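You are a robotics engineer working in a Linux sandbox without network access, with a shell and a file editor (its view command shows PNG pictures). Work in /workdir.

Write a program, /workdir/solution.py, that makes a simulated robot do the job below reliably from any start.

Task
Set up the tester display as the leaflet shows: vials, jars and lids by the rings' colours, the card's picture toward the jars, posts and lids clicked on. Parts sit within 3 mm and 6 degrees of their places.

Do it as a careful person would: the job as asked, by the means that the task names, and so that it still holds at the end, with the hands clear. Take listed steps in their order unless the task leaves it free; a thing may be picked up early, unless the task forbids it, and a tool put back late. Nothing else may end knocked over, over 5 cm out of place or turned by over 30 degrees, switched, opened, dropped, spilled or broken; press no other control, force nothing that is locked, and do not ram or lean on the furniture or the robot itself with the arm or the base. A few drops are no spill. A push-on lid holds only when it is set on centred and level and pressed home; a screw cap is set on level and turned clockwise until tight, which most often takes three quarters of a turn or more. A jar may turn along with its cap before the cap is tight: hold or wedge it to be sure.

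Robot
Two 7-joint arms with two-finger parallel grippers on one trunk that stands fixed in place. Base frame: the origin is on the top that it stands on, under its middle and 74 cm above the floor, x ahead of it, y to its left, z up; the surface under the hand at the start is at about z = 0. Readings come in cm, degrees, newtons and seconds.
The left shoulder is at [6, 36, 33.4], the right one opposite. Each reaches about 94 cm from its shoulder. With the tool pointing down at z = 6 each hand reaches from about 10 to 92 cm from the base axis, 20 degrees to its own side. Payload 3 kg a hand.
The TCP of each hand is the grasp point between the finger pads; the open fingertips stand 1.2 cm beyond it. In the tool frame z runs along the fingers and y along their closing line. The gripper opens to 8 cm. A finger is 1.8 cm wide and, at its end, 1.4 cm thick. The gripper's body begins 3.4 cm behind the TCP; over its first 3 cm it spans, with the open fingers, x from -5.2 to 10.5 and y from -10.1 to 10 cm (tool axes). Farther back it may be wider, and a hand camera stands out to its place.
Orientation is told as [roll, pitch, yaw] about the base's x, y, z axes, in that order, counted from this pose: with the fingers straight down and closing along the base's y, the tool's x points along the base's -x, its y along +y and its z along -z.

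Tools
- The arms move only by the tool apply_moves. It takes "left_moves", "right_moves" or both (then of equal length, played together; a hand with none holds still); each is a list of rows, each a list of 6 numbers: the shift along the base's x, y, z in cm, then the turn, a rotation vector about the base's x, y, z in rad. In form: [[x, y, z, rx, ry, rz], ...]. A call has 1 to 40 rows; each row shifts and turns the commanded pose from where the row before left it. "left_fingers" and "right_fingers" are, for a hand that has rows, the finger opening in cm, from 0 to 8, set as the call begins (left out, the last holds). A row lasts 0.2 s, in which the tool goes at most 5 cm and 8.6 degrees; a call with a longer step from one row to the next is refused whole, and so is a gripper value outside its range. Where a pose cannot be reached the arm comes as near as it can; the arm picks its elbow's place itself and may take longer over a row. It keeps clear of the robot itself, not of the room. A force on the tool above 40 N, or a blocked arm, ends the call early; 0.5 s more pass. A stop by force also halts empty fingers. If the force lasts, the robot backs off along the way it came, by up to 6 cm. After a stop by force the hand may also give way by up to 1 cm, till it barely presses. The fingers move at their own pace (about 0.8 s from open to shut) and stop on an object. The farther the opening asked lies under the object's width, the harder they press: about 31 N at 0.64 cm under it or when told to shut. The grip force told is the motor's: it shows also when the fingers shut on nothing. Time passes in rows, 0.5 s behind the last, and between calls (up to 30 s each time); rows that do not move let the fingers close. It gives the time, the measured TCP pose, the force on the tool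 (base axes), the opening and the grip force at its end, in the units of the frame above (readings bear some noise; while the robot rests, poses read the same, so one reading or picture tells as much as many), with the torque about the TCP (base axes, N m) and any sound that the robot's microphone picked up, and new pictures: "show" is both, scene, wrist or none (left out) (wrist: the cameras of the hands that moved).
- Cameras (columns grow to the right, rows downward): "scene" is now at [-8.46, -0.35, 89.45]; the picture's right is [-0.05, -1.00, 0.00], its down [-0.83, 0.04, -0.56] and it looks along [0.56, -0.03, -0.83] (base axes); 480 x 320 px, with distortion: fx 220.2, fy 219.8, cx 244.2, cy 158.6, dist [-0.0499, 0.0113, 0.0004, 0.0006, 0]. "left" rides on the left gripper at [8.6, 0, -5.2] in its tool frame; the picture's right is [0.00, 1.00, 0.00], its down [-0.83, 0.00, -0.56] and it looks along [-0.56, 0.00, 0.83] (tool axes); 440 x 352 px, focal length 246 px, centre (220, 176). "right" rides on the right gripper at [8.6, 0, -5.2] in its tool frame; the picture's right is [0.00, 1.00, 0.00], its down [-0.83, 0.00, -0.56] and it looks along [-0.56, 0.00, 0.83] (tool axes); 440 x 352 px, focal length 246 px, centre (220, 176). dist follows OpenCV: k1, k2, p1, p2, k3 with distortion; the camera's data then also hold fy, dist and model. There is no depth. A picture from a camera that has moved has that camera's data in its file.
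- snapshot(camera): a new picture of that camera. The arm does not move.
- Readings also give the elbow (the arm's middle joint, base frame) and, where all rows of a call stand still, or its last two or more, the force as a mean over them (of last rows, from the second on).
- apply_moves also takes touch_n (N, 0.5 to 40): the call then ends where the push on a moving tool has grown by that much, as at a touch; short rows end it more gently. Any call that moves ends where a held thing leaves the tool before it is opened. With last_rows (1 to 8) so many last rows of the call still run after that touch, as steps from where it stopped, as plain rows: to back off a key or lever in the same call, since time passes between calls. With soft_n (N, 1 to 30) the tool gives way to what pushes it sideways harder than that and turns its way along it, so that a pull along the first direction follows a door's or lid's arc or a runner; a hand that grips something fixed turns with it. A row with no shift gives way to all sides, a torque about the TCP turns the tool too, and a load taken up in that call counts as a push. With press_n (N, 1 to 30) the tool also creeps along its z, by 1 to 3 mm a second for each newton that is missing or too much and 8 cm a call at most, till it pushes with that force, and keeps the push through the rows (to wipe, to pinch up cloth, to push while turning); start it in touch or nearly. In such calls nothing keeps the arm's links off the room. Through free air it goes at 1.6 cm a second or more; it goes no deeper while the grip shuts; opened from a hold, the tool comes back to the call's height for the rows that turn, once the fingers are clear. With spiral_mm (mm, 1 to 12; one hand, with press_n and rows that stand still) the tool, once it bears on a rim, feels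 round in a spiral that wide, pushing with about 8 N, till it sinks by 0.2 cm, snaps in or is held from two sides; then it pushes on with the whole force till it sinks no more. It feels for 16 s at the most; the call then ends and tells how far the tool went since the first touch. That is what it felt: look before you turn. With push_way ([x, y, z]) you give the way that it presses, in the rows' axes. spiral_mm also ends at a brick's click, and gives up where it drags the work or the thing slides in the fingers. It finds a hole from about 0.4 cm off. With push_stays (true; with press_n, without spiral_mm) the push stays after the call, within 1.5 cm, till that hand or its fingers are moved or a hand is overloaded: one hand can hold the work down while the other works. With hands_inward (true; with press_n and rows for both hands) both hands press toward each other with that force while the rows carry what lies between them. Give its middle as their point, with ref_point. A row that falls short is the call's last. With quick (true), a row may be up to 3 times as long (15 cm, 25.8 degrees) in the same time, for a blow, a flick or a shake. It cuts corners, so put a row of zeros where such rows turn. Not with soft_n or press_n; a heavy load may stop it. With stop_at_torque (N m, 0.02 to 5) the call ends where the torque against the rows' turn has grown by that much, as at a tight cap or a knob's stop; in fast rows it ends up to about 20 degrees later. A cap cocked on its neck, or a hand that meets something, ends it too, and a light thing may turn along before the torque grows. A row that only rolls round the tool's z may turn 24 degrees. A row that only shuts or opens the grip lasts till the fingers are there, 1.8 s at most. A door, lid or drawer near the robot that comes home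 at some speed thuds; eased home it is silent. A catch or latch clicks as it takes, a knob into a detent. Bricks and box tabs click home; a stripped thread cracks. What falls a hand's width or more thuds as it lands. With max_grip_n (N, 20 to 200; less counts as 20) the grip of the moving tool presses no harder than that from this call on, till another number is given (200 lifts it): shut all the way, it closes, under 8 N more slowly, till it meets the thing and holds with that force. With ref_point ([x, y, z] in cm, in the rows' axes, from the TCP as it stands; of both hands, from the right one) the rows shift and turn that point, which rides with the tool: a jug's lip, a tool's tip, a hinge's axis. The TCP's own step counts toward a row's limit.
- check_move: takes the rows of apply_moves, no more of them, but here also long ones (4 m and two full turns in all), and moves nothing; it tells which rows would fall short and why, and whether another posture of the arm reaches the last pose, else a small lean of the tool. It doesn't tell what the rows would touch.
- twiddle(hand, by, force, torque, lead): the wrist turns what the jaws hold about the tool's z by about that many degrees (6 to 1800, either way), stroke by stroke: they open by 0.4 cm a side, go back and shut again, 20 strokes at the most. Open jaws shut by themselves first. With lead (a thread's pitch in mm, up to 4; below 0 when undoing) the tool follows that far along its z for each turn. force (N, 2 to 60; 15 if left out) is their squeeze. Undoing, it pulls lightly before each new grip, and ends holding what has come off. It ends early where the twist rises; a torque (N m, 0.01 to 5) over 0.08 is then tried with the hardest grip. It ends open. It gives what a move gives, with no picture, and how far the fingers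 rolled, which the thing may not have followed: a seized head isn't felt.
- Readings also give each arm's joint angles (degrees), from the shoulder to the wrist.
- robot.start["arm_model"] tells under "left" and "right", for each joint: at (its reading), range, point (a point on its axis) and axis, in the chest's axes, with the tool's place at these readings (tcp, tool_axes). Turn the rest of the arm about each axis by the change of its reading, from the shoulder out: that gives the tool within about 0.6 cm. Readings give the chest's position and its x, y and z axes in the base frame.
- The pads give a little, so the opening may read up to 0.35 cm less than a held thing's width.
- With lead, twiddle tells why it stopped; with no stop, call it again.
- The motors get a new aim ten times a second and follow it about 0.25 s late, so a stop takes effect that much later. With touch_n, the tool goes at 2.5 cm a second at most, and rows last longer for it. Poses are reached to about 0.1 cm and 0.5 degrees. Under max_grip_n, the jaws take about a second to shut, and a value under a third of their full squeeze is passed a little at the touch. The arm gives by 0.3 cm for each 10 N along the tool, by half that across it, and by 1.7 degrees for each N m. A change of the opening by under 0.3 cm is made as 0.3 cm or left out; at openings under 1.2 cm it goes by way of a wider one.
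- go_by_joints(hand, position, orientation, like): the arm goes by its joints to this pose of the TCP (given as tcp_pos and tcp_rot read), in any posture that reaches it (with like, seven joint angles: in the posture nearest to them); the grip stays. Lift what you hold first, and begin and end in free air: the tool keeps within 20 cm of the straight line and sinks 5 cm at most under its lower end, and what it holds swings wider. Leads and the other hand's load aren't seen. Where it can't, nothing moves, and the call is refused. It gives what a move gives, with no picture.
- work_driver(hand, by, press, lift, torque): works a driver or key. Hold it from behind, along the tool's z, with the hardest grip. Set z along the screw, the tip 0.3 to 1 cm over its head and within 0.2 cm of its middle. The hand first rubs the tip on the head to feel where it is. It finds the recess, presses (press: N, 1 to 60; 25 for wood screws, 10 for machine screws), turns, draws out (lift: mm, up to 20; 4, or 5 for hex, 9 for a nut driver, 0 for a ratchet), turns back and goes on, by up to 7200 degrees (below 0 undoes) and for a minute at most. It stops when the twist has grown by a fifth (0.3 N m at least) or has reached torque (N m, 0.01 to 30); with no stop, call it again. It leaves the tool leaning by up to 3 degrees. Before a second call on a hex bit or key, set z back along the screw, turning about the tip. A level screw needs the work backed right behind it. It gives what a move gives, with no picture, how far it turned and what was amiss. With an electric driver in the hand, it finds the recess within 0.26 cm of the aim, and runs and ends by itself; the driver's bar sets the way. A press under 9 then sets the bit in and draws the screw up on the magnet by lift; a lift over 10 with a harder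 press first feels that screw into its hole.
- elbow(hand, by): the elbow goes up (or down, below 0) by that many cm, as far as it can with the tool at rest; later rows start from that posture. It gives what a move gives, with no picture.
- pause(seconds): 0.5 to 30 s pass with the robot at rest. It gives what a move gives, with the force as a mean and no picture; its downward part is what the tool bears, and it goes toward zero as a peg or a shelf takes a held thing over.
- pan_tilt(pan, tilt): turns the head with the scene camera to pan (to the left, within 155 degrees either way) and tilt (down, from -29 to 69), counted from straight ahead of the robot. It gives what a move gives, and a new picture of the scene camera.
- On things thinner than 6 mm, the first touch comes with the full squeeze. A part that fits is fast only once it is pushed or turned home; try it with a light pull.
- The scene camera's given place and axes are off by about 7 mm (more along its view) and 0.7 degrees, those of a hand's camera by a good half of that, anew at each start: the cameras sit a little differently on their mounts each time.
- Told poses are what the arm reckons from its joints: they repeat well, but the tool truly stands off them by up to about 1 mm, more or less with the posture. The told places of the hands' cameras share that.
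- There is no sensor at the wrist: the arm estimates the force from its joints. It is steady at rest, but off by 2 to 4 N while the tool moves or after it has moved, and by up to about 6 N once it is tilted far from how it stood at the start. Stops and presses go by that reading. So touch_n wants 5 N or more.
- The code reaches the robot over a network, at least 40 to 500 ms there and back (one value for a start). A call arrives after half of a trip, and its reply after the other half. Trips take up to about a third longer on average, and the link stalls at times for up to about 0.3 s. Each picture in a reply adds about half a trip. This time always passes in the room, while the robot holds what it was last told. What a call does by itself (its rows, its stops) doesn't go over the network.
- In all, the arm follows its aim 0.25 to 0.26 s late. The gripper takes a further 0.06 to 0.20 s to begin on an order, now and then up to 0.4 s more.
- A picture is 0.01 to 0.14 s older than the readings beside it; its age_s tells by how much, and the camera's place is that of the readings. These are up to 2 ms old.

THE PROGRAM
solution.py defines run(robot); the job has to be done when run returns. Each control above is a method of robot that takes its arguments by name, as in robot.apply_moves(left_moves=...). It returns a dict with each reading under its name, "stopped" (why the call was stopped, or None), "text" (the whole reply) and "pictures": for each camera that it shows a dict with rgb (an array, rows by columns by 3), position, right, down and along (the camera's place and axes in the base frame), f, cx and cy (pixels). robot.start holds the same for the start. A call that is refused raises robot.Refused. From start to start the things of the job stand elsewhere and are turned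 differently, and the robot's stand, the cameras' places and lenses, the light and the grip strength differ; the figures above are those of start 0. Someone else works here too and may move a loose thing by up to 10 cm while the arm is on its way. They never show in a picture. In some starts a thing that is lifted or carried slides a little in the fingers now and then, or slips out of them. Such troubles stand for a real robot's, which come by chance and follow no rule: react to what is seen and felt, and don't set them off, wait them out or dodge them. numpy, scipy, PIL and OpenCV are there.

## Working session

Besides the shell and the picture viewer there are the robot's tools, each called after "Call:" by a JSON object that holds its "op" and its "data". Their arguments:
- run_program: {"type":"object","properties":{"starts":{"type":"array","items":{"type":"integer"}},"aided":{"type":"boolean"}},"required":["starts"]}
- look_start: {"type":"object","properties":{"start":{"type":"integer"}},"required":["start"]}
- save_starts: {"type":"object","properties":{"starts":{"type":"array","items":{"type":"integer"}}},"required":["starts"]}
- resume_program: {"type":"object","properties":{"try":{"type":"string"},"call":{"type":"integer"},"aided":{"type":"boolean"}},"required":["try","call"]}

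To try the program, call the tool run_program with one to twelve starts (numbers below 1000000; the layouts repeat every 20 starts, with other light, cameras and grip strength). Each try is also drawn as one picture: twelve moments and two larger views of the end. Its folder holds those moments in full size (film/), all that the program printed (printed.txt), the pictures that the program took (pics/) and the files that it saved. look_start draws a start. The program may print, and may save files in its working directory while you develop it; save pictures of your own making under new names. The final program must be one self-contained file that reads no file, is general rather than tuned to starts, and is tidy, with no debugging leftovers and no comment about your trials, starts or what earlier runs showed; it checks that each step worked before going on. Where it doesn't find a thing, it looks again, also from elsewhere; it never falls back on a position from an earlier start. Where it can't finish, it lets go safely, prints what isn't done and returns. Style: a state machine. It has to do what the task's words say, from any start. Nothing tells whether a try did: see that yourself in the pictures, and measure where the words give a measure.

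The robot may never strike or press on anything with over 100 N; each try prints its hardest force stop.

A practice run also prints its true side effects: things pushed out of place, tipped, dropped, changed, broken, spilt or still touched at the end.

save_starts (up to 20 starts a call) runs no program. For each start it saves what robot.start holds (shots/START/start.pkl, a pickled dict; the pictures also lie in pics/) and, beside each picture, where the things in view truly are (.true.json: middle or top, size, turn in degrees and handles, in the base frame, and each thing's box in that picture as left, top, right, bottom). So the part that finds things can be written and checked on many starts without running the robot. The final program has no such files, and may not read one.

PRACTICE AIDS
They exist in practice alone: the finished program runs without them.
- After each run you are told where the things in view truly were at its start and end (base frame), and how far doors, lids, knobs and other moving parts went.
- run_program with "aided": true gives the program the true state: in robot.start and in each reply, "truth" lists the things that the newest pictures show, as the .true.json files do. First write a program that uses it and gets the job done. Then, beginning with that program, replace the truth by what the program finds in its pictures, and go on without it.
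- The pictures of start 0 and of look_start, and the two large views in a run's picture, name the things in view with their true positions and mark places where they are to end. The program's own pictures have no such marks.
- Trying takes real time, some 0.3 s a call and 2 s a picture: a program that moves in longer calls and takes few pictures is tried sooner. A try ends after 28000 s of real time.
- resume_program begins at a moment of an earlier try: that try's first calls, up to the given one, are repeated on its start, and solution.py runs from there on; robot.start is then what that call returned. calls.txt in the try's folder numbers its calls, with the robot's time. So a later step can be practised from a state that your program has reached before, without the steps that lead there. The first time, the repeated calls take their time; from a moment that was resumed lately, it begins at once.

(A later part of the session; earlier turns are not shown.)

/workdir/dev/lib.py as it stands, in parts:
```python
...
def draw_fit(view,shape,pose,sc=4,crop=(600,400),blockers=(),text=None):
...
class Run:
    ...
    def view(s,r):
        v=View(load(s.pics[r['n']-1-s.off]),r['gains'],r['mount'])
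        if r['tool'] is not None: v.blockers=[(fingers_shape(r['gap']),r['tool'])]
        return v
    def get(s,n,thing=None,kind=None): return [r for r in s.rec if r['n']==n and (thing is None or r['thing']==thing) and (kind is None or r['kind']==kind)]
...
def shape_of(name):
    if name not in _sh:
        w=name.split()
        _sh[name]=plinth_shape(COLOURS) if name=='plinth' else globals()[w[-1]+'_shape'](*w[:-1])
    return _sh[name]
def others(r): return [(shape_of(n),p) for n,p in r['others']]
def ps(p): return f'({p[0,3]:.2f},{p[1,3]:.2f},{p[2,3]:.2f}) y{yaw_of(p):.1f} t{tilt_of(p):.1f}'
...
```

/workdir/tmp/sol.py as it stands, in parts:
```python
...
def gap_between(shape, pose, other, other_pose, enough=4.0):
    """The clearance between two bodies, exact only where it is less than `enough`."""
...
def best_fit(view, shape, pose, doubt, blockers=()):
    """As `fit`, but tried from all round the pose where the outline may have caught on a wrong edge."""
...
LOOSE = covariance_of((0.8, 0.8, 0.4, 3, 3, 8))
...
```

```bash
cd /workdir/dev && cat p7_job.py
```

```text
# -------------------------------------------------------------------------------------- job

MOST_TRIES = 8                      # troubles with one part before it is given up
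HOVER = 1.0                         # a held part is measured this far above its seat's rim


class Job:
    """The state machine: each state is a method that returns the next one."""

    def __init__(self, robot):
        self.robot = robot
        self.arms = [Arm(robot, name) for name in ("left", "right")]
        self.arm = self.world = self.part = self.plan = self.goal = None
        self.setbacks = self.misses = self.inspections = 0
        self.ready = False

    def run(self):
        state = self.survey_table
        while state:
            try:
                state = state()
            except (Trouble, self.robot.Refused) as trouble:
                print(f"{state.__name__} ({self.part or 'table'}): {trouble}")
                self.setbacks += 1
                state = self.recover if self.setbacks < 60 else self.finish if state != self.finish else None

    # Helpers

    def use(self, arm):
        for other in self.arms:
            if other is not arm:
                other.park()
        self.arm = arm

    def scene_view(self):
        self.use(None)
        picture = self.robot.snapshot(camera="scene")["pictures"]["scene"]
        rgb = np.asarray(picture["rgb"])
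        return View(picture, white_balance(rgb[len(rgb) // 3:, rgb.shape[1] // 4:-rgb.shape[1] // 4]))

    def go_to_look(self, point, distance, lean, headings, arms=None):
        """Brings a hand's camera to where it sees a point; tells whether any can get there."""
        choice = plan_look(self.world, arms or self.arms, point, distance, lean, headings)
        if choice:
            self.use(choice[0])
            self.arm.fly(choice[1])
            self.arm.glide(choice[1], fingers=8)
        return bool(choice)

    def check_hold(self):
        if abs(self.arm.gap - self.plan.grip.width) > min(0.45, 0.7 * self.plan.grip.width):
            raise Trouble(f"it is not in the fingers, which stand {self.arm.gap:.2f} cm apart")

    def locate_base(self, view, base):
        """Measures the plinth afresh in a view, and then whatever stands between it and a seat."""
        if base is not self.world.plinth:
            self.locate_base(view, base.base)
        match = self.world.match(view, base, None if base is self.world.plinth else SEATED)
        if match.quality > LIKELY:
            self.world.carry_along(base, match.pose)
        elif base is self.world.plinth:
            match = self.world.find(view, base, base.middle, 12.0)
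            if not match.score:
                raise Trouble("the plinth is not seen where it stood")
            self.world.carry_along(base, match.pose)

    def locate_held(self, view):
        """Measures how the part sits in the fingers, in which it may have slid or swung."""
        arm, part = self.arm, self.part
        doubt = covariance_of((0.3, 0.1, 0.4, 0.6, 4, 0.6), arm.pose[:3, :3])
        others = self.world.bodies(part)
        match = fit(view, part.shape, part.pose, doubt, others)
        if match.quality < SURE:
            starts = [arm.pose @ pose_of((x, 0, z), turn("y", swing)) @ arm.hold
                      for x in (0, -0.4, 0.4) for z in (0, 0.4, 0.9) for swing in (0, -10, 10)]
            match = max((fit(view, part.shape, pose, doubt, others, (10, 6, 4, 2, 1.5)) for pose in starts),
                        key=lambda match: match.quality)
        if match.quality > LIKELY:
            part.observe(match)
            arm.hold = inverse(arm.pose) @ part.pose

    def seat_of(self, part):
        return part.shape.nearest_alike(part.base.pose @ part.seat, part.pose)

    def height_over_seat(self):
        return self.part.pose[2, 3] - self.seat_of(self.part)[2, 3]

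    def cross_to(self, goal):
        """Takes the hand and its load up, over and down to a pose."""
        arm = self.arm
        height = plan_route(arm, goal, self.world.bodies(arm.held))
        for pose in (raised(arm.aim, height), raised(goal, height), goal):
            if arm.miss(pose) > 0.3:
                arm.glide(pose, step=3.0)
                self.check_hold()

    def let_go(self):
        """Opens the fingers a little and draws them off the part."""
        arm = self.arm
        arm.set_fingers(self.plan.grip.width + RELEASE_PLAY)
        top = apply(arm.held.pose, arm.held.shape.skin)[:, 2].max()
        arm.held = None
        arm.rise(top + 7.0, step=2.0)

    def look_at_seat(self, view, part):
        """Measures a part that should be in its seat; None if the view does not show it there."""
        match = self.world.match(view, part, covariance_of((0.3, 0.3, 0.2, 2, 2, 3)))
        return match if match.quality > LIKELY and match.in_view > 0.35 else None

    # Getting ready

    def survey_table(self):
        """Finds the plinth and what is in the way, with the head's camera."""
        plinth, leaflet = plinth_shape(COLOURS).cue, leaflet_shape()
        for pan, tilt in ((None, None), (0, 56), (20, 52), (-20, 52), (0, 66)):
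            if pan is not None:
                self.robot.pan_tilt(pan=pan, tilt=tilt)
            scene = self.scene_view()
            found, stand = best_match(scene, plinth, (45, 0), 45), best_match(scene, leaflet, (25, 0), 45)
            if min(found.score, stand.score) > 0.72:
                break
        if found.score < SURE:
            raise Trouble("the plinth is not in sight")
        fixtures = [(Shape([Tube("white", 11.0, (0, 15)), Tube("white", 8.5, (15, 42))]), upright(*arm.shoulder[:2], 0))
                    for arm in self.arms]
        fixtures += clutter_in(scene, found.pose[:2, 3])
        if stand.score > SURE:
            fixtures.append((leaflet, stand.pose))
        self.world = World(fixtures)
        self.world.plinth.pose, self.world.plinth.score = found.pose, found.score
        return self.calibrate_cameras

    def calibrate_cameras(self):
        """Each hand looks at the plinth from several sides: that gives its camera's true place and the rings' colours."""
        world, plinth = self.world, self.world.plinth
        for arm in self.arms:
            pictures = []
            for heading, distance, lean in ((0, 34, -12), (110, 26, 0), (-125, 28, -25), (-40, 20, 8)):
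                headings = [(abs(off) / 40, heading + off) for off in range(-60, 61, 20)]
                if self.go_to_look(plinth.middle, distance, lean, headings, [arm]):
                    pictures.append((arm.picture(), arm.pose))
            if len(pictures) < 3:
                continue
            arm.gains = white_balance(np.hstack([picture["rgb"] for picture, _ in pictures]))
            views = [arm.view(picture) for picture, _ in pictures]
            for view, (_, pose) in zip(views, pictures):
                view.blockers = [(fingers_shape(8), pose)]
            matches = [best_match(view, plinth.shape.cue, plinth.middle, 12.0) for view in views]
            seen = [(view, plinth.shape.cue.nearest_alike(match.pose, plinth.pose))
                    for view, match in zip(views, matches) if match.score > LIKELY]
            if len(seen) < 2:
                raise Trouble(f"the {arm.name} camera does not see the plinth")
            views, poses = zip(*seen)
            if not world.parts:
                flip, colours = read_rings(views, poses)
                poses = [pose @ upright(0, 0, 0, flip) for pose in poses]
                plinth.shape = plinth_shape(colours)
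                world.list_parts(colours)
            matches = [fit(view, plinth.shape, pose, covariance_of((1, 1, 1, 1.5, 1.5, 3))) for view, pose in zip(views, poses)]
            arm.mount, plinth.pose = calibrate(views, matches)
        if not world.parts:
            raise Trouble("no hand gets a look at the plinth")
        self.ready = True
        return self.find_parts

    def find_parts(self):
        """Looks for the missing parts: where they were last seen, then all over the work area."""
        world = self.world

        def spots():
            yield from [part.middle * [1, 1, 0] for part in world.parts if not part.score and part.pose is not None]
            yield from world.places_to_search(self.scene_view())

        for count, spot in enumerate(spots()):
            wanted = 50 * (count + self.setbacks)
            headings = [(abs(wrap(heading - wanted)) / 180, heading) for heading in range(-180, 180, 30)]
            if self.go_to_look(spot, 38, -18, headings):
                view = self.arm.view()
                world.update(view)
                world.scan(view, spot, 27.0)
            if all(part.score for part in world.parts if part.tries < MOST_TRIES):
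                break
        for part in world.parts:
            part.tries += 0 if part.score else MOST_TRIES // 2
        return self.choose_part

    # One part

    def choose_part(self):
        """The next part in the leaflet's order; of equals one that lies, else the easiest."""
        world = self.world
        due = [part for part in world.parts if not part.placed and part.tries < MOST_TRIES
               and (part.base is world.plinth or part.base.placed)]
        if not due:
            return self.inspect_display
        due = [part for part in due if part.kind == due[0].kind]
        self.part = due[0]
        if not all(part.score for part in due):
            return self.find_parts
        plans = [(plan_transfer(world, self.arms, part), part) for part in due]
        plans = [(plan.cost - 100 * (tilt_of(part.pose) > 45), index) for index, (plan, part) in enumerate(plans) if plan]
        self.part, self.misses = due[min(plans)[1] if plans else 0], 0
        return self.size_up if self.part.kind in ("riser", "card") or not plans else self.approach

    def size_up(self):
        """Looks at a long part from its side, which shows both ends and where the card's picture is."""
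        part, world = self.part, self.world
        headings = [(abs(off) / 30 + 0.3 * (side == (90 if part.tries % 2 else -90)), yaw_of(part.pose) + side + off)
                    for side in (90, -90) for off in range(-45, 46, 15)]
        if not self.go_to_look(part.middle, 27, 0 if part.kind == "card" else -15, headings):
            raise Trouble("no hand gets a look at it")
        view = self.arm.view()
        world.update(view, but=part)
        if not world.discover(view, part, part.middle, 12.0):
            part.score = 0.0
            raise Trouble("it is not where it was")
        if part.kind == "card":
            facing = shows_picture(view, part.pose)
            if facing is None:
                raise Trouble("its faces are not in view")
            part.pose = part.pose @ upright(0, 0, 0, 0 if facing else 180)
        return self.approach

    def approach(self):
        """Comes down over the part in two stages, looking at each, and follows it if it has been moved."""
        part, world = self.part, self.world
        for stage, above in enumerate((10.0, 2.2, 2.2, 2.2)):
            self.plan = plan_transfer(world, [self.arm] if stage else self.arms, part)
            if self.plan is None:
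                raise Trouble("no grip is free and in reach")
            self.use(self.plan.arm)
            arm, expected = self.arm, part.pose
            top = apply(part.pose, part.shape.skin)[:, 2].max()
            pose = raised(self.plan.pick, top + above)
            if not stage:
                arm.fly(pose)
            elif arm.miss(raised(pose, arm.pose[2, 3])) > 2.0:
                height = plan_route(arm, pose, world.bodies())
                arm.rise(height)
                arm.glide(raised(pose, height))
            arm.glide(pose, fingers=self.plan.grip.width + PICK_PLAY if stage else 8)
            view = arm.view()
            world.update(view, but=part)
            if not part.score or not world.follow(view, part, careful=True):
                part.score = 0.0
                raise Trouble("it is not where it was")
            shift = part.shape.separation(expected, part.pose)
            if shift > 2.5 and part.kind in ("riser", "card"):
                raise Trouble("it has been moved")
            if stage and shift < 0.4:
                return self.grasp
        raise Trouble("it does not stay in place")

    def grasp(self):
        arm, part, grip = self.arm, self.part, self.plan.grip
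        rest = part.shape.nearest_alike(part.resting_pose(), self.plan.pick @ inverse(grip.pose))
        pick = rest @ grip.pose
        if arm.miss(raised(pick, arm.pose[2, 3])) > 0.25:
            arm.glide(raised(pick, arm.aim[2, 3]))
        if arm.touch_down(pick, newtons=9, step=0.5) and arm.pose[2, 3] > pick[2, 3] + 0.5:
            raise Trouble("the fingers met something on the way down")
        arm.set_fingers(0)
        self.check_hold()
        # The pads centre the part and square it up; its place along them stays as it was seen.
        off = twist_between(inverse(grip.pose), inverse(arm.pose) @ rest)
        arm.held, arm.hold = part, nudged(inverse(grip.pose), off * [1, 0, 1, 0, 1, 0])
        swing = 0.4 if tilt_of(rest) < 0.1 else 1.5
        part.believe(arm.pose @ arm.hold, covariance_of((0.1, 0.05, 0.15, 0.3, swing, 0.3), arm.pose[:3, :3]))
        self.plan.pick = arm.pose
        arm.glide(shifted(arm.aim, 3.0 * UP), step=1.0)
        self.check_hold()
        return self.carry

    def carry(self):
        arm, part = self.arm, self.part
        place = plan_place(self.world, arm, part, arm.hold, self.plan.grip.width)[1]
        if place is None:
            return self.put_back
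        self.cross_to(shifted(place, (SINKS[part.kind] + HOVER) * UP))
        return self.align

    def align(self):
        """Measures the held part and its seat in one picture, and brings the one over the other."""
        arm, part = self.arm, self.part
        for _ in range(4):
            view = arm.view()
            if part.kind != "card":
                self.locate_held(view)
            self.locate_base(view, part.base)
            self.goal = self.seat_of(part) @ inverse(arm.hold)
            hover = shifted(self.goal, (SINKS[part.kind] + HOVER) * UP)
            if arm.miss(hover) < 0.5:
                return self.insert
            self.cross_to(hover)
        raise Trouble("it cannot be brought over its seat")

    def insert(self):
        """Lowers the part until it touches, and tells by the depth whether it went in."""
        arm, sink = self.arm, SINKS[self.part.kind]
        arm.glide(shifted(self.goal, (sink + 0.4) * UP))
        arm.heard = []
        arm.touch_down(shifted(self.goal, -0.3 * UP), step=0.25)
        if self.height_over_seat() > 0.6 * sink and self.misses:
            arm.press(10, 0.2, spiral_mm=3)
            arm.press(2, 0.6)
        self.check_hold()
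        if self.height_over_seat() < 0.6 * sink:
            return self.press if self.part.kind in CLICKS else self.release
        self.misses += 1
        raise Trouble("it stands on the rim of its seat")

    def press(self):
        """Presses a post or lid home until it clicks."""
        arm = self.arm
        for _ in range(2):
            if not arm.heard:
                arm.press(30, 1.4)
        arm.press(2, 0.8)
        if not arm.heard:
            raise Trouble("it does not click")
        return self.release

    def release(self):
        part = self.part
        self.let_go()
        part.placed, part.pose = True, self.seat_of(part)
        return self.verify

    def verify(self):
        """Checks in a picture that the part sits where it should, if need be from the display's front."""
        part, front = self.part, yaw_of(self.world.plinth.pose) + 90
        match = None
        for side in (None, 0, 40, -40)[part.kind == "card":]:
            if side is not None:
                headings = [(abs(off) / 30, front + side + off) for off in range(-45, 46, 15)]
                if not self.go_to_look(part.middle, 25, 0, headings):
                    continue
            view = self.arm.view()
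            self.locate_base(view, part.base)
            match = self.look_at_seat(view, part)
            if match and not out_of_place(part, match.pose, self.seat_of(part)):
                if part.kind == "riser":
                    part.pose = part.shape.nearest_alike(part.pose, part.base.pose)
                print(f"{part}: set")
                return self.choose_part
            if match and side is not None:
                break
        part.placed, part.score = False, 0.0
        if match:
            part.observe(match)
        raise Trouble("it does not sit in its place")

    # When something goes wrong, and the end

    def recover(self):
        """Goes on with a part that is still held; otherwise clears the hand and begins the step anew."""
        if not self.ready:
            return self.survey_table if self.setbacks < 4 else self.finish
        arm, part = self.arm, self.part
        if part:
            part.tries += 1
            part.shunned += (arm.pose,) if arm else ()
        if arm and arm.held:
            arm.play(STILL)
            if abs(arm.gap - self.plan.grip.width) < min(0.45, 0.7 * self.plan.grip.width):
                if part.tries > MOST_TRIES + 2:
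                    self.let_go()
                    return self.choose_part
                arm.glide(shifted(arm.aim, 1.5 * UP), step=1.0)
                return self.carry if part.tries < MOST_TRIES else self.put_back
            arm.held, part.score = None, 0.0
        if arm and not arm.parked:
            arm.set_fingers(max(arm.gap, self.plan.grip.width if self.plan else 0) + RELEASE_PLAY)
            arm.rise(FLYING_HEIGHT, step=2.0)
        return self.choose_part

    def put_back(self):
        """Sets the held part down where it was taken from."""
        arm = self.arm
        self.part.tries += 1
        self.cross_to(shifted(self.plan.pick, 2.5 * UP))
        arm.touch_down(shifted(self.plan.pick, -0.3 * UP))
        self.let_go()
        return self.choose_part

    def inspect_display(self):
        """Looks the finished display over from both front corners."""
        self.part = None
        return self.finish

    def finish(self):
        if self.arm and self.arm.held:
            self.put_back()
        self.use(None)
        undone = [str(part) for part in self.world.parts if not part.placed] if self.ready else ["everything"]
        print(f"Not done: {', '.join(undone)}" if undone else "The display is set up.")


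def out_of_place(part, pose, seat):
    twist = twist_between(part.shape.nearest_alike(seat, pose), pose)
    return np.linalg.norm(twist[:2]) > 0.3 or abs(twist[2]) > 0.3 or np.degrees(np.linalg.norm(twist[3:])) > 5


def run(robot):
    Job(robot).run()
```

```bash
cd /workdir/dev && cat tail.py lib.py ed.py lg.sh build.sh tune.py sim_plan.py ins.py mont.py
```

```text
# ---- development instrumentation (not part of the final program)
import pickle as _pickle, time as _time, os as _os, traceback as _tb, sys as _sys
np.set_printoptions(precision=2, suppress=True, linewidth=220)
_LOG = open('log.txt', 'w'); _T0 = _time.time(); _REC = []; _PIC = [0]; _CALL = [0]; _SIMT = [0.0]
def _log(*a):
    print(f'[{_CALL[0]:3d} {_SIMT[0]:5.0f}s r{_time.time()-_T0:4.0f}]', *a, file=_LOG, flush=True)
def _ps(p):
    return f'({p[0,3]:.2f},{p[1,3]:.2f},{p[2,3]:.2f}) y{yaw_of(p):.1f} t{tilt_of(p):.1f}'
class _Proxy:
    def __init__(s, r): s._r = r; s.start = r.start; s.Refused = r.Refused
    def __getattr__(s, name):
        f = getattr(s._r, name)
        def call(**k):
            rep = f(**k); _CALL[0] += 1
            if rep.get('t') is not None: _SIMT[0] = rep['t']
            h = k.get('hand') or ('left' if 'left_moves' in k else 'right' if 'right_moves' in k else None)
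            if h:
                o = {a: b for a, b in k.items() if 'moves' not in a and a not in ('hand', 'position', 'orientation', 'like')}
                n = len(k.get(h + '_moves', []))
                _log('   ', name[:5], h[0], n, o or '', rep[h+'_tcp_pos'], rep[h+'_tcp_rot'], 'F', rep[h+'_wrist_force'], 'g', rep[h+'_finger_gap'], 'J', [round(a) for a in rep[h+'_joint angles']], 'ez', rep[h+'_elbow'][2],
                     'STOP ' + str(rep['stopped']) if rep['stopped'] else '', 'HEARD ' + str(rep['heard']) if rep.get('heard') else '')
                if 'out of reach' in rep['text'] or 'spiral_mm' in k: _log('      TEXT', rep['text'][:600].replace('\n', ' | '))
            for c, p in (rep.get('pictures') or {}).items():
                _PIC[0] += 1; p['n'] = _PIC[0]; _log('    pic', _PIC[0], c)
            return rep
        return call
_view_init = View.__init__
def _vi(self, picture, gains, mount=None):
    _view_init(self, picture, gains, mount); self.n = picture.get('n'); self.gains = gains; self.mount = mount
View.__init__ = _vi
def _wrap(cls, name, after):
    f = getattr(cls, name)
    def g(self, *a, **k):
        r = f(self, *a, **k); after(self, r, *a, **k); return r
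    g.__name__ = name; setattr(cls, name, g)
_JOB = [None]
def _rec(kind, view, thing, m):
    j = _JOB[0]
    _REC.append(dict(kind=kind, n=view.n, cam=j.arm.name if j.arm else None, gains=view.gains, mount=view.mount, thing=str(thing), pose=m.pose, q=m.quality, v=m.in_view, tool=j.arm.pose if j.arm else None, gap=j.arm.gap if j.arm else None, state=j.state_name,
                     target=thing is j.part, others=[(str(t), t.pose) for t in (j.world.plinth, *j.world.parts) if t.score and t is not thing]))
def _am(self, m, view, thing, *a, **k):
    _rec('match', view, thing, m)
    if thing is _JOB[0].part or thing.placed or thing is self.plinth or (m.in_view >= .4 and m.quality < .55):
        _log('  match', view.n, thing, f'q{m.quality:.2f} v{m.in_view:.2f}', _ps(m.pose), 'd', twist_between(thing.pose, m.pose)[:3])
_wrap(World, 'match', _am)
def _af(self, m, view, thing, *a, **k):
    _rec('find', view, thing, m); _log('  find', view.n, thing, f'q{m.quality:.2f} v{m.in_view:.2f}', _ps(m.pose) if m.score else '')
_wrap(World, 'find', _af)
def _ao(self, r, m):
    j = _JOB[0]
    if j.arm and j.arm.held is self:
        f = np.kron(np.eye(2), j.arm.pose[:3, :3].T); sc = np.array([1, 1, 1, 57.3, 57.3, 57.3]); p0 = j.arm.pose @ j.arm.hold
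        _log('  held', self, f'q{m.quality:.2f} v{m.in_view:.2f}', 'meas', f @ twist_between(p0, m.pose) * sc, 'sd', np.sqrt(np.diag(f @ m.covariance @ f.T)) * sc, 'used', f @ twist_between(p0, self.pose) * sc)
        class V: n = _PIC[0]; gains = j.arm.gains; mount = j.arm.mount
        _rec('held', V, self, m)
_wrap(Thing, 'observe', _ao)
_play = Arm.play
def _pl(self, rows, fingers=None, **o):
    aim = self.aim
    for row in rows: aim = nudged(aim, np.array(row))
    rep = _play(self, rows, fingers, **o)
    if not rep['stopped'] and 'press_n' not in o: _ERR.append((_CALL[0], self.name, _JOB[0].state_name, twist_between(aim, self.pose)))
    return rep
Arm.play = _pl; _ERR = []
_calibrate = calibrate
def calibrate(views, matches):
    mount, pose = _calibrate(views, matches)
    _log('  calib', mount[:3, 3], np.degrees(Rotation.from_matrix(mount[:3, :3]).as_rotvec()), _ps(pose), [round(m.quality, 2) for m in matches], views[0].gains)
    for v, m in zip(views, matches): _log('     res', twist_between(m.pose, v.pose @ inverse(v.told @ mount) @ pose) * [1, 1, 1, 57.3, 57.3, 57.3])
    return mount, pose
_plan_transfer = plan_transfer
def plan_transfer(world, arms, thing, *a, **k):
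    t = _time.time(); p = _plan_transfer(world, arms, thing, *a, **k)
    _log('  plan', thing, _ps(thing.pose), p and (p.arm.name, tuple(vars(p.grip).values()), round(heading_of(p.pick)), round(heading_of(p.place)), round(p.cost, 2)), f'{_time.time()-t:.1f}s')
    return p
_STATES = [n for n in 'survey_table calibrate_cameras find_parts choose_part size_up approach grasp carry align insert press release verify recover put_back inspect_display finish set_aside'.split() if hasattr(Job, n)]
class _Stop(BaseException): pass
def _state(name):
    f = getattr(Job, name)
    def g(self):
        self.state_name = name
        extra = f'h{self.height_over_seat():.2f} off {(self.part.pose[:2,3]-self.seat_of(self.part)[:2,3])}' if name in ('press', 'release', 'verify') or (name == 'recover' and self.arm and self.arm.held) else ''
        _log('==', name, self.part, extra)
        if name in ('choose_part', 'recover', 'carry', 'find_parts'):
            r = self.robot; self.robot = None
            for a in self.arms: a.robot = None
            _save(self, name)
            self.robot = r
            for a in self.arms: a.robot = r
        if _STOP(self, name): raise _Stop()
        try: return f(self)
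        except Trouble as e:
            _log('!! TROUBLE', name, self.part, e); raise
    g.__name__ = name; setattr(Job, name, g)
class _P(_pickle.Pickler):
    def persistent_id(self, o):
        if isinstance(o, type) and o.__name__ in globals() and globals()[o.__name__] is o: return o.__name__
        if isinstance(o, dict) and o and isinstance(next(iter(o.values())), Outline): return 'dict'
class _U(_pickle.Unpickler):
    def persistent_load(self, k): return {} if k == 'dict' else globals()[k]
def _save(job, name):
    if name != 'carry':
        with open(f'state_{_CALL[0]:04d}.pkl', 'wb') as f: _P(f).dump((job, name, _CALL[0], _PIC[0]))
for _n in _STATES: _state(_n)
_STOP = lambda job, name: False
_RESUME = None
def run(robot):
    r = _Proxy(robot)
    try:
        if _RESUME:
            job, name, _CALL[0], _ = _U(open(_RESUME, 'rb')).load(); job.robot = r
            for a in job.arms: a.robot = r
            for t in job.world.parts:
                mk = globals()[t.kind + '_shape']; t.shape = mk(t.colour) if t.colour else mk()
            job.world.plinth.shape = plinth_shape([p.colour for p in job.world.parts if p.kind == 'jar'])
            job.survey_table = getattr(job, name)
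        else:
            job = Job(r)
        _JOB[0] = job; job.run()
    except _Stop: print('stopped early')
    except Exception: _tb.print_exc(file=_LOG); _tb.print_exc(file=_sys.stdout)
    finally:
        j = _JOB[0]
        if j and j.world:
            for t in (j.world.plinth, *j.world.parts): _log('END', t, t.placed, round(t.score, 2), t.pose is not None and (t.middle, _ps(t.pose)))
        _pickle.dump(_REC, open('rec.pkl', 'wb')); _pickle.dump(_ERR, open('err.pkl', 'wb')); _LOG.flush()
        print(f'calls {_CALL[0]} pics {_PIC[0]} sim {_SIMT[0]:.0f}s real {_time.time()-_T0:.0f}s')
import warnings, glob, json, pickle, time, os
import numpy as np, cv2
_src=''.join(open(f).read() for f in sorted(glob.glob('/workdir/dev/p[0-9]_*.py')))
open('/workdir/tmp/sol.py','w').write(_src)
import sys; sys.path.insert(0,'/workdir/tmp'); sys.path.insert(0,'/workdir/dev')
from sol import *
from mont import mont
np.set_printoptions(precision=2,suppress=True,linewidth=200)
def load(png):
    p=json.load(open(png[:-4]+'.json')); p['rgb']=cv2.imread(png)[:,:,::-1].copy(); return p
def draw(view,items,sc=2,crop=None,text=None):
    im=cv2.resize((np.sqrt(view.linear)*255).astype(np.uint8)[:,:,::-1],None,fx=sc,fy=sc,interpolation=cv2.INTER_CUBIC); U=[]
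    for s,pose in items:
        px=np.linalg.norm(apply(pose,s.middle)-view.eye)/view.focal
        o=outline_of(s,pose,view.eye,max(1.5,7/sc)*px,0.02)
        uv=(view.project(apply(pose,o.points))+.5)*sc-.5; U.append(uv)
        for u in np.clip(uv,-9999,9999): cv2.circle(im,tuple(int(round(a)) for a in u),1 if sc>1.5 else 0,(0,255,0),-1)
    if crop:
        U=np.vstack(U); m=(U.min(0)+U.max(0))/2
        im=cv2.getRectSubPix(im,crop,(float(np.clip(m[0],0,im.shape[1]-1)),float(np.clip(m[1],0,im.shape[0]-1))))
    if text: cv2.putText(im,text,(4,16),0,0.5,(0,0,255),1)
    return im
def truth(s):
    return json.load(open(f'/workdir/shots/{s%20}/pics/000_scene.true.json'))['things']
def draw_fit(view,shape,pose,sc=4,crop=(600,400),blockers=(),text=None):
    im=cv2.resize((np.sqrt(view.linear)*255).astype(np.uint8)[:,:,::-1],None,fx=sc,fy=sc,interpolation=cv2.INTER_CUBIC)
    pixel=max(np.linalg.norm(apply(pose,shape.middle)-view.eye),8.0)/view.focal
    o=visible_outline(view,shape,pose,view.may_hide(shape,pose,blockers))[0]
    uv=(view.project(apply(pose,shape.skin))+.5)*sc-.5
    if len(o.points):
        off,w,n=find_edges(view,o,pose,1.5)
        uv=(view.project(apply(pose,o.points))+.5)*sc-.5
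        g=np.minimum(2*w,1)*ramp(np.abs(off),1.3,0.6)
        for u,k,st in zip(np.clip(uv,-9999,9999),g,np.linalg.norm(o.step,axis=1)): cv2.circle(im,tuple(int(round(a)) for a in u),2 if st>.7 and sc>2.5 else 1,(0,int(255*k),int(255*(1-k))),-1)
    if crop:
        m=(uv.min(0)+uv.max(0))/2
        im=cv2.getRectSubPix(im,crop,(float(np.clip(m[0],0,im.shape[1]-1)),float(np.clip(m[1],0,im.shape[0]-1))))
    if text: cv2.putText(im,text,(4,16),0,0.5,(0,0,255),1)
    return im

class Run:
    def __init__(s,name):
        s.dir=glob.glob(f'/workdir/runs/{name}*')[0] if not name.startswith('/') else name
        s.rec=pickle.load(open(s.dir+'/rec.pkl','rb'))
        s.pics=[f for f in sorted(glob.glob(s.dir+'/pics/*.png'),key=lambda f:int(f.split('/')[-1].split('_')[0])) if not f.split('/')[-1].startswith('000_')]
        s.first=min(r['n'] for r in s.rec) if s.rec else 1
        s.off=0
    def view(s,r):
        v=View(load(s.pics[r['n']-1-s.off]),r['gains'],r['mount'])
        if r['tool'] is not None: v.blockers=[(fingers_shape(r['gap']),r['tool'])]
        return v
    def get(s,n,thing=None,kind=None): return [r for r in s.rec if r['n']==n and (thing is None or r['thing']==thing) and (kind is None or r['kind']==kind)]
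    def show(s,n,thing,sc=4,crop=(560,460),kind=None,i=-1):
        r=s.get(n,thing,kind)[i]
        return draw_fit(s.view(r),shape_of(thing),r['pose'],sc,crop,others(r),f"{n} {thing} q{r['q']:.2f}")
_sh={}
def shape_of(name):
    if name not in _sh:
        w=name.split()
        _sh[name]=plinth_shape(COLOURS) if name=='plinth' else globals()[w[-1]+'_shape'](*w[:-1])
    return _sh[name]
def others(r): return [(shape_of(n),p) for n,p in r['others']]
def ps(p): return f'({p[0,3]:.2f},{p[1,3]:.2f},{p[2,3]:.2f}) y{yaw_of(p):.1f} t{tilt_of(p):.1f}'
def plinth_of(R):
    r=[r for r in R.rec if r['thing']=='plinth'][0]
    return plinth_shape(read_rings([R.view(r)],[r['pose']])[1])
def overlay(view,items,sc,centre,size,text=''):
    """items: (shape,pose,blockers)"""
    im=cv2.resize((np.sqrt(view.linear)*255).astype(np.uint8)[:,:,::-1],None,fx=sc,fy=sc,interpolation=cv2.INTER_CUBIC)
    for shape,pose,B in items:
        o=visible_outline(view,shape,pose,view.may_hide(shape,pose,B))[0]
        if not len(o.points): continue
        off,w,n=find_edges(view,o,pose,1.5)
        uv=(view.project(apply(pose,o.points))+.5)*sc-.5
        g=np.minimum(2*w,1)*ramp(np.abs(off),1.3,0.6)
        for u,k in zip(np.clip(uv,-9999,9999),g): cv2.circle(im,tuple(int(round(a)) for a in u),1,(0,int(255*k),int(255*(1-k))),-1)
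    im=cv2.getRectSubPix(im,size,(float(centre[0]*sc),float(centre[1]*sc)))
    cv2.putText(im,text,(4,16),0,0.5,(0,0,255),1); return im
def sub(p,a,b,n=1):
    p=f'/workdir/dev/{p}' if not p.startswith('/') else p
    import glob; p=glob.glob(p+'*')[0] if not p.endswith('.py') else p
    s=open(p).read(); assert s.count(a)>=1,(p,a); assert n==0 or s.count(a)==1,('many',p,a); open(p,'w').write(s.replace(a,b))
def between(p,a,b,new):
    import glob; p=glob.glob(f'/workdir/dev/{p}*')[0]
    s=open(p).read(); i=s.index(a); j=s.index(b,i+1) if b else len(s); open(p,'w').write(s[:i]+new+s[j:])
#!/bin/bash
# lg.sh RUN  : context before each trouble
f=$(ls -d /workdir/runs/$1*|head -1)/log.txt
grep -n -B${2:-4} "!! TROUBLE" $f | cut -c1-${3:-190} | head -${4:-40}
#!/bin/bash
# usage: build.sh [final] [extra python line]
cd /workdir
if [ "$1" = final ]; then cat dev/p[0-9]_*.py > solution.py; else cat dev/p[0-9]_*.py dev/tail.py > solution.py; echo "$1" >> solution.py; fi
python3 -m pyflakes solution.py 2>/dev/null | head; python3 -c "import ast;ast.parse(open('solution.py').read())"; wc -l solution.py
from lib import *
def cases_of(kind,reckinds,states,runs,limit=40,minq=.6):
    C=[]
    for d in runs:
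        R=Run(d); P=plinth_of(R)
        for r in R.rec:
            if r['thing'].endswith(kind) and r['kind'] in reckinds and r['state'] in states and r['q']>minq and r['v']>.25 and (r['target'] or r['state']=='align'):
                C.append((R,r,P))
    C=[C[i] for i in np.linspace(0,len(C)-1,min(limit,len(C))).astype(int)]
    return [(R.view(r),r,[(P if n=='plinth' else shape_of(n),p) for n,p in r['others']]) for R,r,P in C]
def ev(C,mk,p):
    S={};out=[]
    for v,r,B in C:
        c=r['thing'].split()[0]
        if c not in S: S[c]=mk(c,*p)
        m=fit(v,S[c],r['pose'],covariance_of((.3,.3,.3,3,3,3)),B,(2.5,1.5,1.5,1.5))
        f=np.kron(np.eye(2),r['tool'][:3,:3].T)
        out.append([m.quality,*(f@twist_between(r['pose'],m.pose)*[1,1,1,57,57,57])[[0,2,4]]])
    return np.mean(out,0)
def tune(sets,mk,p,steps,rounds=2):
    p=list(p); sc=lambda p: np.mean([ev(C,mk,p)[0] for C in sets])
    best=sc(p); print('start',p,[ev(C,mk,p).round(3).tolist() for C in sets],flush=True)
    for _ in range(rounds):
        for i,s in enumerate(steps):
            for d in (s,-s):
                moved=False
                while s:
                    q=list(p); q[i]=round(q[i]+d,3); x=sc(q)
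                    if x>best+.002: best,p,moved=x,q,True
                    else: break
                if moved: break
    print('end  ',p,[ev(C,mk,p).round(3).tolist() for C in sets],flush=True)
RUNS=[f'015_start{s}' for s in range(4,12)]
from lib import *
import sol
class FakeRobot:
    def __init__(s,st): s.start=st
def world_of(s,flipv=0):
    st=pickle.load(open(f'/workdir/shots/{s}/start.pkl','rb'))
    rb=FakeRobot(st); arms=[Arm(rb,n) for n in ('left','right')]
    T={}
    for f in glob.glob(f'/workdir/shots/{s}/pics/*.true.json'):
        for t in json.load(open(f))['things']: T[(t['name'],tuple(t['centre']))]=t
    T=list(T.values())
    pic=st['pictures']['scene']; rgb=np.asarray(pic['rgb'])
    scene=View(pic, white_balance(rgb[len(rgb) // 3:, rgb.shape[1] // 4:-rgb.shape[1] // 4]))
    P=[t for t in T if 'plinth' in t['name']][0]
    stand=best_match(scene,leaflet_shape(),(25,0),45)
    fx=[(Shape([Tube("white", 11.0, (0, 15)), Tube("white", 8.5, (15, 42))]), upright(*a.shoulder[:2], 0)) for a in arms]+clutter_in(scene,P['centre'][:2])
    if stand.score>.5: fx.append((leaflet_shape(),stand.pose))
    W=World(fx); W.plinth.pose=upright(*P['centre'][:2],0,P['yaw']); W.plinth.score=1; W.list_parts(COLOURS)
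    for p in W.parts:
        c=[t for t in T if {'post':'card post','riser':'riser','card':'header'}.get(p.kind) and {'post':'card post','riser':'riser','card':'header'}[p.kind] in t['name'] or p.colour and t['name'].startswith(p.colour) and t['name'].endswith(p.kind)]
        if not c: p.tries=99; continue
        t=c[0]; T.remove(t)
        R=turn('z',t['yaw'])
        if t['tilt']>45:
            a=t['yaw']+90
            if abs(wrap(a))>100 or (abs(wrap(a))>80 and (wrap(a)>0)!=bool(flipv)): a+=180
            R=turn('z',a)@turn('y',90)
        p.believe(pose_of(np.array(t['centre'])-R@p.shape.middle,R),LOOSE); p.score=1
    return W,arms,scene,stand
if __name__=='__main__':
  for s in map(int,sys.argv[1:]):
    W,arms,scene,stand=world_of(s); out=[]; t0=time.time()
    for kind in ('post','riser','card','vial','jar','lid'):
        due=[p for p in W.parts if p.kind==kind and p.score]
        while due:
            pl=[(plan_transfer(W,arms,p),p) for p in due]
            ok=[(q.cost-100*(tilt_of(p.pose)>45),i) for i,(q,p) in enumerate(pl) if q]
            i=min(ok)[1] if ok else 0; q,p=pl[i]; due.remove(p)
            out.append(f"{kind[0]}{q.arm.name[0].upper()}{q.cost:.1f}" if q else f"[{p} NONE {p.middle.round()} t{tilt_of(p.pose):.0f}]")
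            p.placed=True; p.pose=p.base.pose@p.seat
    print(s,f'st{stand.score:.2f}',' '.join(out),f'{time.time()-t0:.0f}s',flush=True)
import re,sys,glob,numpy as np
kind=sys.argv[2]
for d in sorted(glob.glob(f'/workdir/runs/{sys.argv[1]}*'),key=lambda d:int(d.split('start')[1])):
    L=open(d+'/log.txt').read().split('\n'); held=''; base=''
    for i,l in enumerate(L):
        if '] +  held ' != 0 and ']   held ' in l: held=re.search(r'q\S+',l).group()+' m'+re.search(r'meas (\[.*?\])',l).group(1); 
        if ' match ' in l and ('plinth' in l or kind=='lid' and 'jar' in l or kind=='vial' and 'riser' in l): base=re.sub(r'.*match ','',l); base=re.sub(r'\(.*d ','d',base)
        if '== insert' in l and kind in l:
            out=[]
            for m in L[i+1:i+14]:
                if 'touch_n' in m and not out:
                    r=re.search(r"\} \[(.*?)\] \[(.*?)\]",m); out.append(m.split('apply ')[1][0]+' rot['+r.group(2)+']')
                if 'spiral' in m and 'apply' in m: out.append('SPIRAL')
                if '==' in m:
                    out.append(re.sub(r'.*== (\w{3})\w* .*?(h-?\d|$)',r'\1 \2',m))
                    if 'release' in m or 'recover' in m: break
            print(d.split('start')[1],re.sub(r'\s+',' ',' '.join([held,'|',base,'|']+out)))
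import sys, cv2, numpy as np, glob
def mont(fs, out, cols=3, scale=1.0, rot=False, label=True):
    ims=[]
    for f in fs:
        im=cv2.imread(f) if isinstance(f,str) else f
        if rot: im=im[::-1,::-1].copy()
        if im.shape[:2]!=(352,440) and isinstance(f,str): im=cv2.resize(im,(440,352))
        if scale!=1: im=cv2.resize(im,None,fx=scale,fy=scale,interpolation=cv2.INTER_CUBIC)
        if label and isinstance(f,str): cv2.putText(im,f.split('/')[-1][:-4],(4,16),0,0.5,(0,0,255),1)
        ims.append(im)
    while len(ims)%cols: ims.append(np.zeros_like(ims[0]))
    cv2.imwrite(out,np.vstack([np.hstack(ims[i:i+cols]) for i in range(0,len(ims),cols)]))
if __name__=='__main__':
    run=sys.argv[1]; a,b=int(sys.argv[2]),int(sys.argv[3])
    cols=int(sys.argv[4]) if len(sys.argv)>4 else 3
    sc=float(sys.argv[5]) if len(sys.argv)>5 else 1
    fs=sorted(glob.glob(glob.glob(f'/workdir/runs/{run}*')[0]+'/pics/*.png'))
    fs=[f for f in fs if not f.split('/')[-1].startswith('000')][a:b]
    mont(fs,sys.argv[6] if len(sys.argv)>6 else '/workdir/tmp/a.png',cols,sc,rot=len(sys.argv)>7)
```

```bash
cd /workdir/dev && ls ../runs | tail -20; ./lg.sh 015_start9 6 200 50; ./lg.sh 015_start4 6 200 30
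```

```text
007_start0
008_start0
009_start0
010_start0
010_start16
010_start18
011_start0
012_start0
013_start1
013_start2
013_start3
014_start3
015_start10
015_start11
015_start4
015_start5
015_start6
015_start7
015_start8
015_start9
191-[101   202s r 189]     apply l 5  [44.61, 15.68, 33.99] [-0.2, 0.0, -92.9] F [0.3, -0.4, -2.1] g 2.42 J [12, -20, 15, 138, 6, 62, -70] ez 65.81  
192-[102   205s r 190]     go_by l 0  [42.01, 61.28, 41.96] [0.0, 0.3, 35.3] F [1.4, 1.7, 0.5] g 2.42 J [-34, -21, -1, 128, 0, 74, 0] ez 65.81  
193-[103   207s r 192]     go_by r 0  [44.6, -22.5, 34.03] [-0.4, 15.0, 18.2] F [0.1, -1.4, 1.1] g 8.0 J [19, -15, 0, 132, 0, 78, 1] ez 66.09  
194-[104   209s r 193]     apply r 4 {'right_fingers': 8.0} [44.58, -22.52, 21.73] [-0.3, 15.1, 18.2] F [0.8, -0.4, 0.9] g 8.0 J [19, -6, 0, 142, 0, 60, 1] ez 65.71  
195-[105   209s r 193]     pic 24 right
196-[105   209s r 194]   find 24 riser q0.00 v0.00 
197:[105   209s r 194] !! TROUBLE size_up riser it is not where it was
--
604-[336   633s r 568]   held teal lid q0.87 v0.90 meas [ 0.05  0.   -0.06 -0.04  1.48  0.01] sd [0.13 0.06 0.1  0.82 0.79 0.96] used [ 0.01  0.   -0.03 -0.    0.3   0.  ]
605-[336   633s r 568]   match 74 plinth q0.97 v0.51 (51.37,8.32,-0.01) y86.9 t0.2 d [-0.05 -0.07 -0.08]
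606-[336   633s r 568]   match 74 teal jar q0.86 v0.42 (56.69,5.12,1.44) y177.1 t0.2 d [-0.01 -0.01  0.03]
607-[336   633s r 568] == insert teal lid 
608-[337   635s r 569]     apply r 1  [56.58, 5.18, 6.44] [-0.2, -7.9, 177.4] F [0.6, -1.0, -1.1] g 3.71 J [44, 42, -6, 97, 13, 48, -148] ez 51.41  
609-[338   637s r 571]     apply r 6 {'touch_n': 7.0} [56.65, 5.19, 6.07] [-0.2, -7.9, 177.4] F [0.9, -0.7, -0.1] g 3.71 J [43, 42, -6, 97, 13, 48, -148] ez 51.2 STOP stopped in row 4 (right hand): th
610:[338   637s r 571] !! TROUBLE insert teal lid it stands on the rim of its seat
162-[ 87   155s r 152]     pic 20 right
163-[ 87   155s r 152]   held post q0.85 v0.78 meas [-0.31  0.01  0.23  0.2  -1.35 -0.06] sd [0.11 0.08 0.1  0.57 0.81 0.77] used [-0.11  0.01  0.1   0.06 -0.16 -0.01]
164-[ 87   155s r 152]   match 20 plinth q0.95 v0.62 (54.07,-6.11,0.10) y169.9 t0.1 d [-0.18 -0.03  0.1 ]
165-[ 87   155s r 152] == insert post 
166-[ 88   156s r 154]     apply r 1  [59.97, -14.36, 8.98] [0.0, -0.1, 169.8] F [0.7, -1.0, 0.9] g 1.78 J [11, 28, 11, 120, -9, 33, -142] ez 57.59  
167-[ 89   158s r 156]     apply r 7 {'touch_n': 7.0} [59.86, -14.32, 8.23] [0.0, -0.2, 169.8] F [0.2, 0.3, -0.3] g 1.78 J [13, 28, 9, 120, -8, 32, -142] ez 57.31 STOP stopped in row 5 (right hand): t
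168:[ 89   158s r 156] !! TROUBLE insert post it stands on the rim of its seat
--
195-[102   176s r 181] == size_up riser 
196-[103   178s r 182]     apply r 5  [59.67, -14.37, 34.09] [0.3, 0.4, -10.3] F [0.4, -0.5, -0.8] g 2.42 J [47, 6, -26, 111, 3, 64, 30] ez 64.11  
197-[104   180s r 183]     go_by r 0  [48.83, -32.69, 34.0] [0.2, 14.7, -8.5] F [0.9, -0.5, -0.5] g 2.42 J [4, -12, -1, 129, 3, 78, 11] ez 66.0  
198-[105   182s r 184]     apply r 4 {'right_fingers': 8.0} [48.91, -32.66, 21.41] [0.1, 15.0, -8.5] F [-0.4, 0.6, 2.3] g 8.01 J [4, -2, 0, 138, 4, 59, 10] ez 65.31  
199-[106   182s r 184]     pic 23 right
200-[106   182s r 185]   find 23 riser q0.00 v0.00 
201:[106   182s r 185] !! TROUBLE size_up riser it is not where it was
--
311-[165   279s r 275]     apply r 2 {'right_fingers': 2.74} [68.79, -43.42, 4.42] [-0.2, 37.3, -0.5] F [1.6, 0.4, 1.3] g 2.69 J [-6, 64, 1, 59, -4, 94, -4] ez 40.1  
312-[166   279s r 276]     pic 36 right
313-[166   279s r 276]   match 36 purple vial q0.90 v1.00 (63.35,-43.42,1.30) y177.4 t92.5 d [ 0.03 -0.03  0.1 ]
314-[166   279s r 276] == grasp purple vial 
315-[167   281s r 277]     apply r 6 {'touch_n': 9} [68.76, -43.45, 1.59] [-0.2, 37.3, -0.5] F [1.2, 0.6, 0.9] g 2.69 J [-6, 67, 1, 57, -4, 93, -4] ez 38.22  
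316-[168   282s r 278]     apply r 1 {'right_fingers': 0.0} [68.77, -43.44, 1.59] [-0.2, 37.3, -0.5] F [1.1, 0.8, 1.1] g 2.03 J [-6, 67, 1, 57, -4, 93, -4] ez 38.22  
317:[168   282s r 278] !! TROUBLE grasp purple vial it is not in the fingers, which stand 2.03 cm apart
--
333-[174   295s r 289]     apply r 2 {'right_fingers': 2.74} [68.8, -43.43, 4.46] [-0.1, 37.6, -0.5] F [2.2, -0.5, -0.5] g 2.76 J [-6, 64, 0, 59, -4, 95, -4] ez 39.91  
334-[175   295s r 290]     pic 38 right
335-[175   295s r 290]   match 38 purple vial q0.84 v1.00 (63.35,-43.46,1.26) y173.2 t92.2 d [ 0.02 -0.06  0.02]
336-[175   295s r 290] == grasp purple vial 
337-[176   298s r 291]     apply r 6 {'touch_n': 9} [68.81, -43.43, 1.6] [-0.1, 37.6, 0.0] F [1.7, -0.2, 0.4] g 2.76 J [-6, 67, 0, 56, -4, 94, -4] ez 37.91  
338-[177   299s r 292]     apply r 1 {'right_fingers': 0.0} [68.77, -43.39, 1.6] [0.0, 37.5, 0.1] F [0.3, 0.8, 3.5] g 2.03 J [-6, 67, 0, 57, -4, 93, -5] ez 38.12  
```

```bash
cd /workdir/dev && grep -n "riser" ../runs/015_start9/log.txt | head -30 | cut -c1-170; python3 - <<'EOF'
from lib import *
ims=[]
for run,n in (('015_start9',24),('015_start4',23)):
    R=Run(run); r=R.get(n,'riser')[0]; v=R.view(r)
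    prev=[q for q in R.rec if q['thing']=='riser' and q['q']>.5 and q['n']<n][-1]
    print(ps(prev['pose']),prev['q'],prev['n'])
    m=best_fit(v,shape_of('riser'),prev['pose'],LOOSE,others(r))
    print(m.quality,m.in_view,m.painted,m.score,ps(m.pose))
    for n2,p in r['others']:
        g=gap_between(shape_of('riser'),m.pose,shape_of(n2),p,2.0)
        if g<2: print('  near',n2,ps(p),g)
    ims.append(draw_fit(v,shape_of('riser'),m.pose,2,(800,600),others(r)))
cv2.imwrite('/workdir/tmp/a.png',np.hstack(ims))
EOF
```

```text
58:[ 42    89s r  70]   find 11 riser q0.00 v0.00 
72:[ 42    89s r  82]   find 11 riser q0.00 v0.00 
84:[ 47   104s r  98]   find 12 riser q0.80 v1.00 (44.50,-22.51,0.72) y108.3 t0.6
96:[ 51   112s r 107]   match 13 riser q0.55 v1.00 (44.22,-22.79,0.97) y108.0 t3.8 d [-0.27 -0.28  0.25]
189:[100   199s r 187]   plan riser (44.42,-22.60,0.78) y108.2 t1.1 ('right', (2.9, 4.3, 2.94, 90, 0.0, 1.5), -162, 177, np.float64(2.22)) 0.0s
190:[100   199s r 187] == size_up riser 
196:[105   209s r 194]   find 24 riser q0.00 v0.00 
197:[105   209s r 194] !! TROUBLE size_up riser it is not where it was
198:[105   209s r 194] == recover riser 
201:[107   213s r 198] == choose_part riser 
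202:[107   213s r 198] == find_parts riser 
206:[110   217s r 201]   find 25 riser q0.00 v0.00 
213:[116   227s r 209]   find 27 riser q0.00 v0.00 
219:[121   238s r 216]   find 28 riser q0.00 v0.00 
225:[126   249s r 223]   find 29 riser q0.00 v0.00 
231:[131   258s r 229]   find 30 riser q0.00 v0.00 
237:[136   267s r 236]   find 31 riser q0.00 v0.00 
243:[141   275s r 241]   find 32 riser q0.00 v0.00 
248:[145   281s r 246]   find 33 riser q0.00 v0.00 
249:[145   281s r 246] == choose_part riser 
250:[145   281s r 246] == find_parts riser 
255:[149   287s r 250]   find 34 riser q0.00 v0.00 
262:[155   298s r 258]   find 36 riser q0.00 v0.00 
268:[160   308s r 265]   find 37 riser q0.00 v0.00 
274:[165   320s r 273]   find 38 riser q0.00 v0.00 
280:[170   330s r 281]   find 39 riser q0.00 v0.00 
286:[175   339s r 287]   find 40 riser q0.00 v0.00 
292:[180   348s r 293]   find 41 riser q0.00 v0.00 
297:[184   354s r 297]   find 42 riser q0.00 v0.00 
298:[184   354s r 297] == choose_part riser 
(44.22,-22.79,0.97) y108.0 t3.8 0.5468782866029865 13
0.5070977793721628 1.0 1.0 0.5070977793721628 (43.69,-22.81,0.88) y108.1 t12.8
  near card (36.19,-22.51,0.60) y89.8 t0.1 1.9182406311905542
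(48.72,-32.63,0.49) y81.4 t0.7 0.8965947627711662 12
0.5986744349027676 1.0 1.0 0.5986744349027676 (48.72,-32.74,0.66) y81.4 t0.8
```

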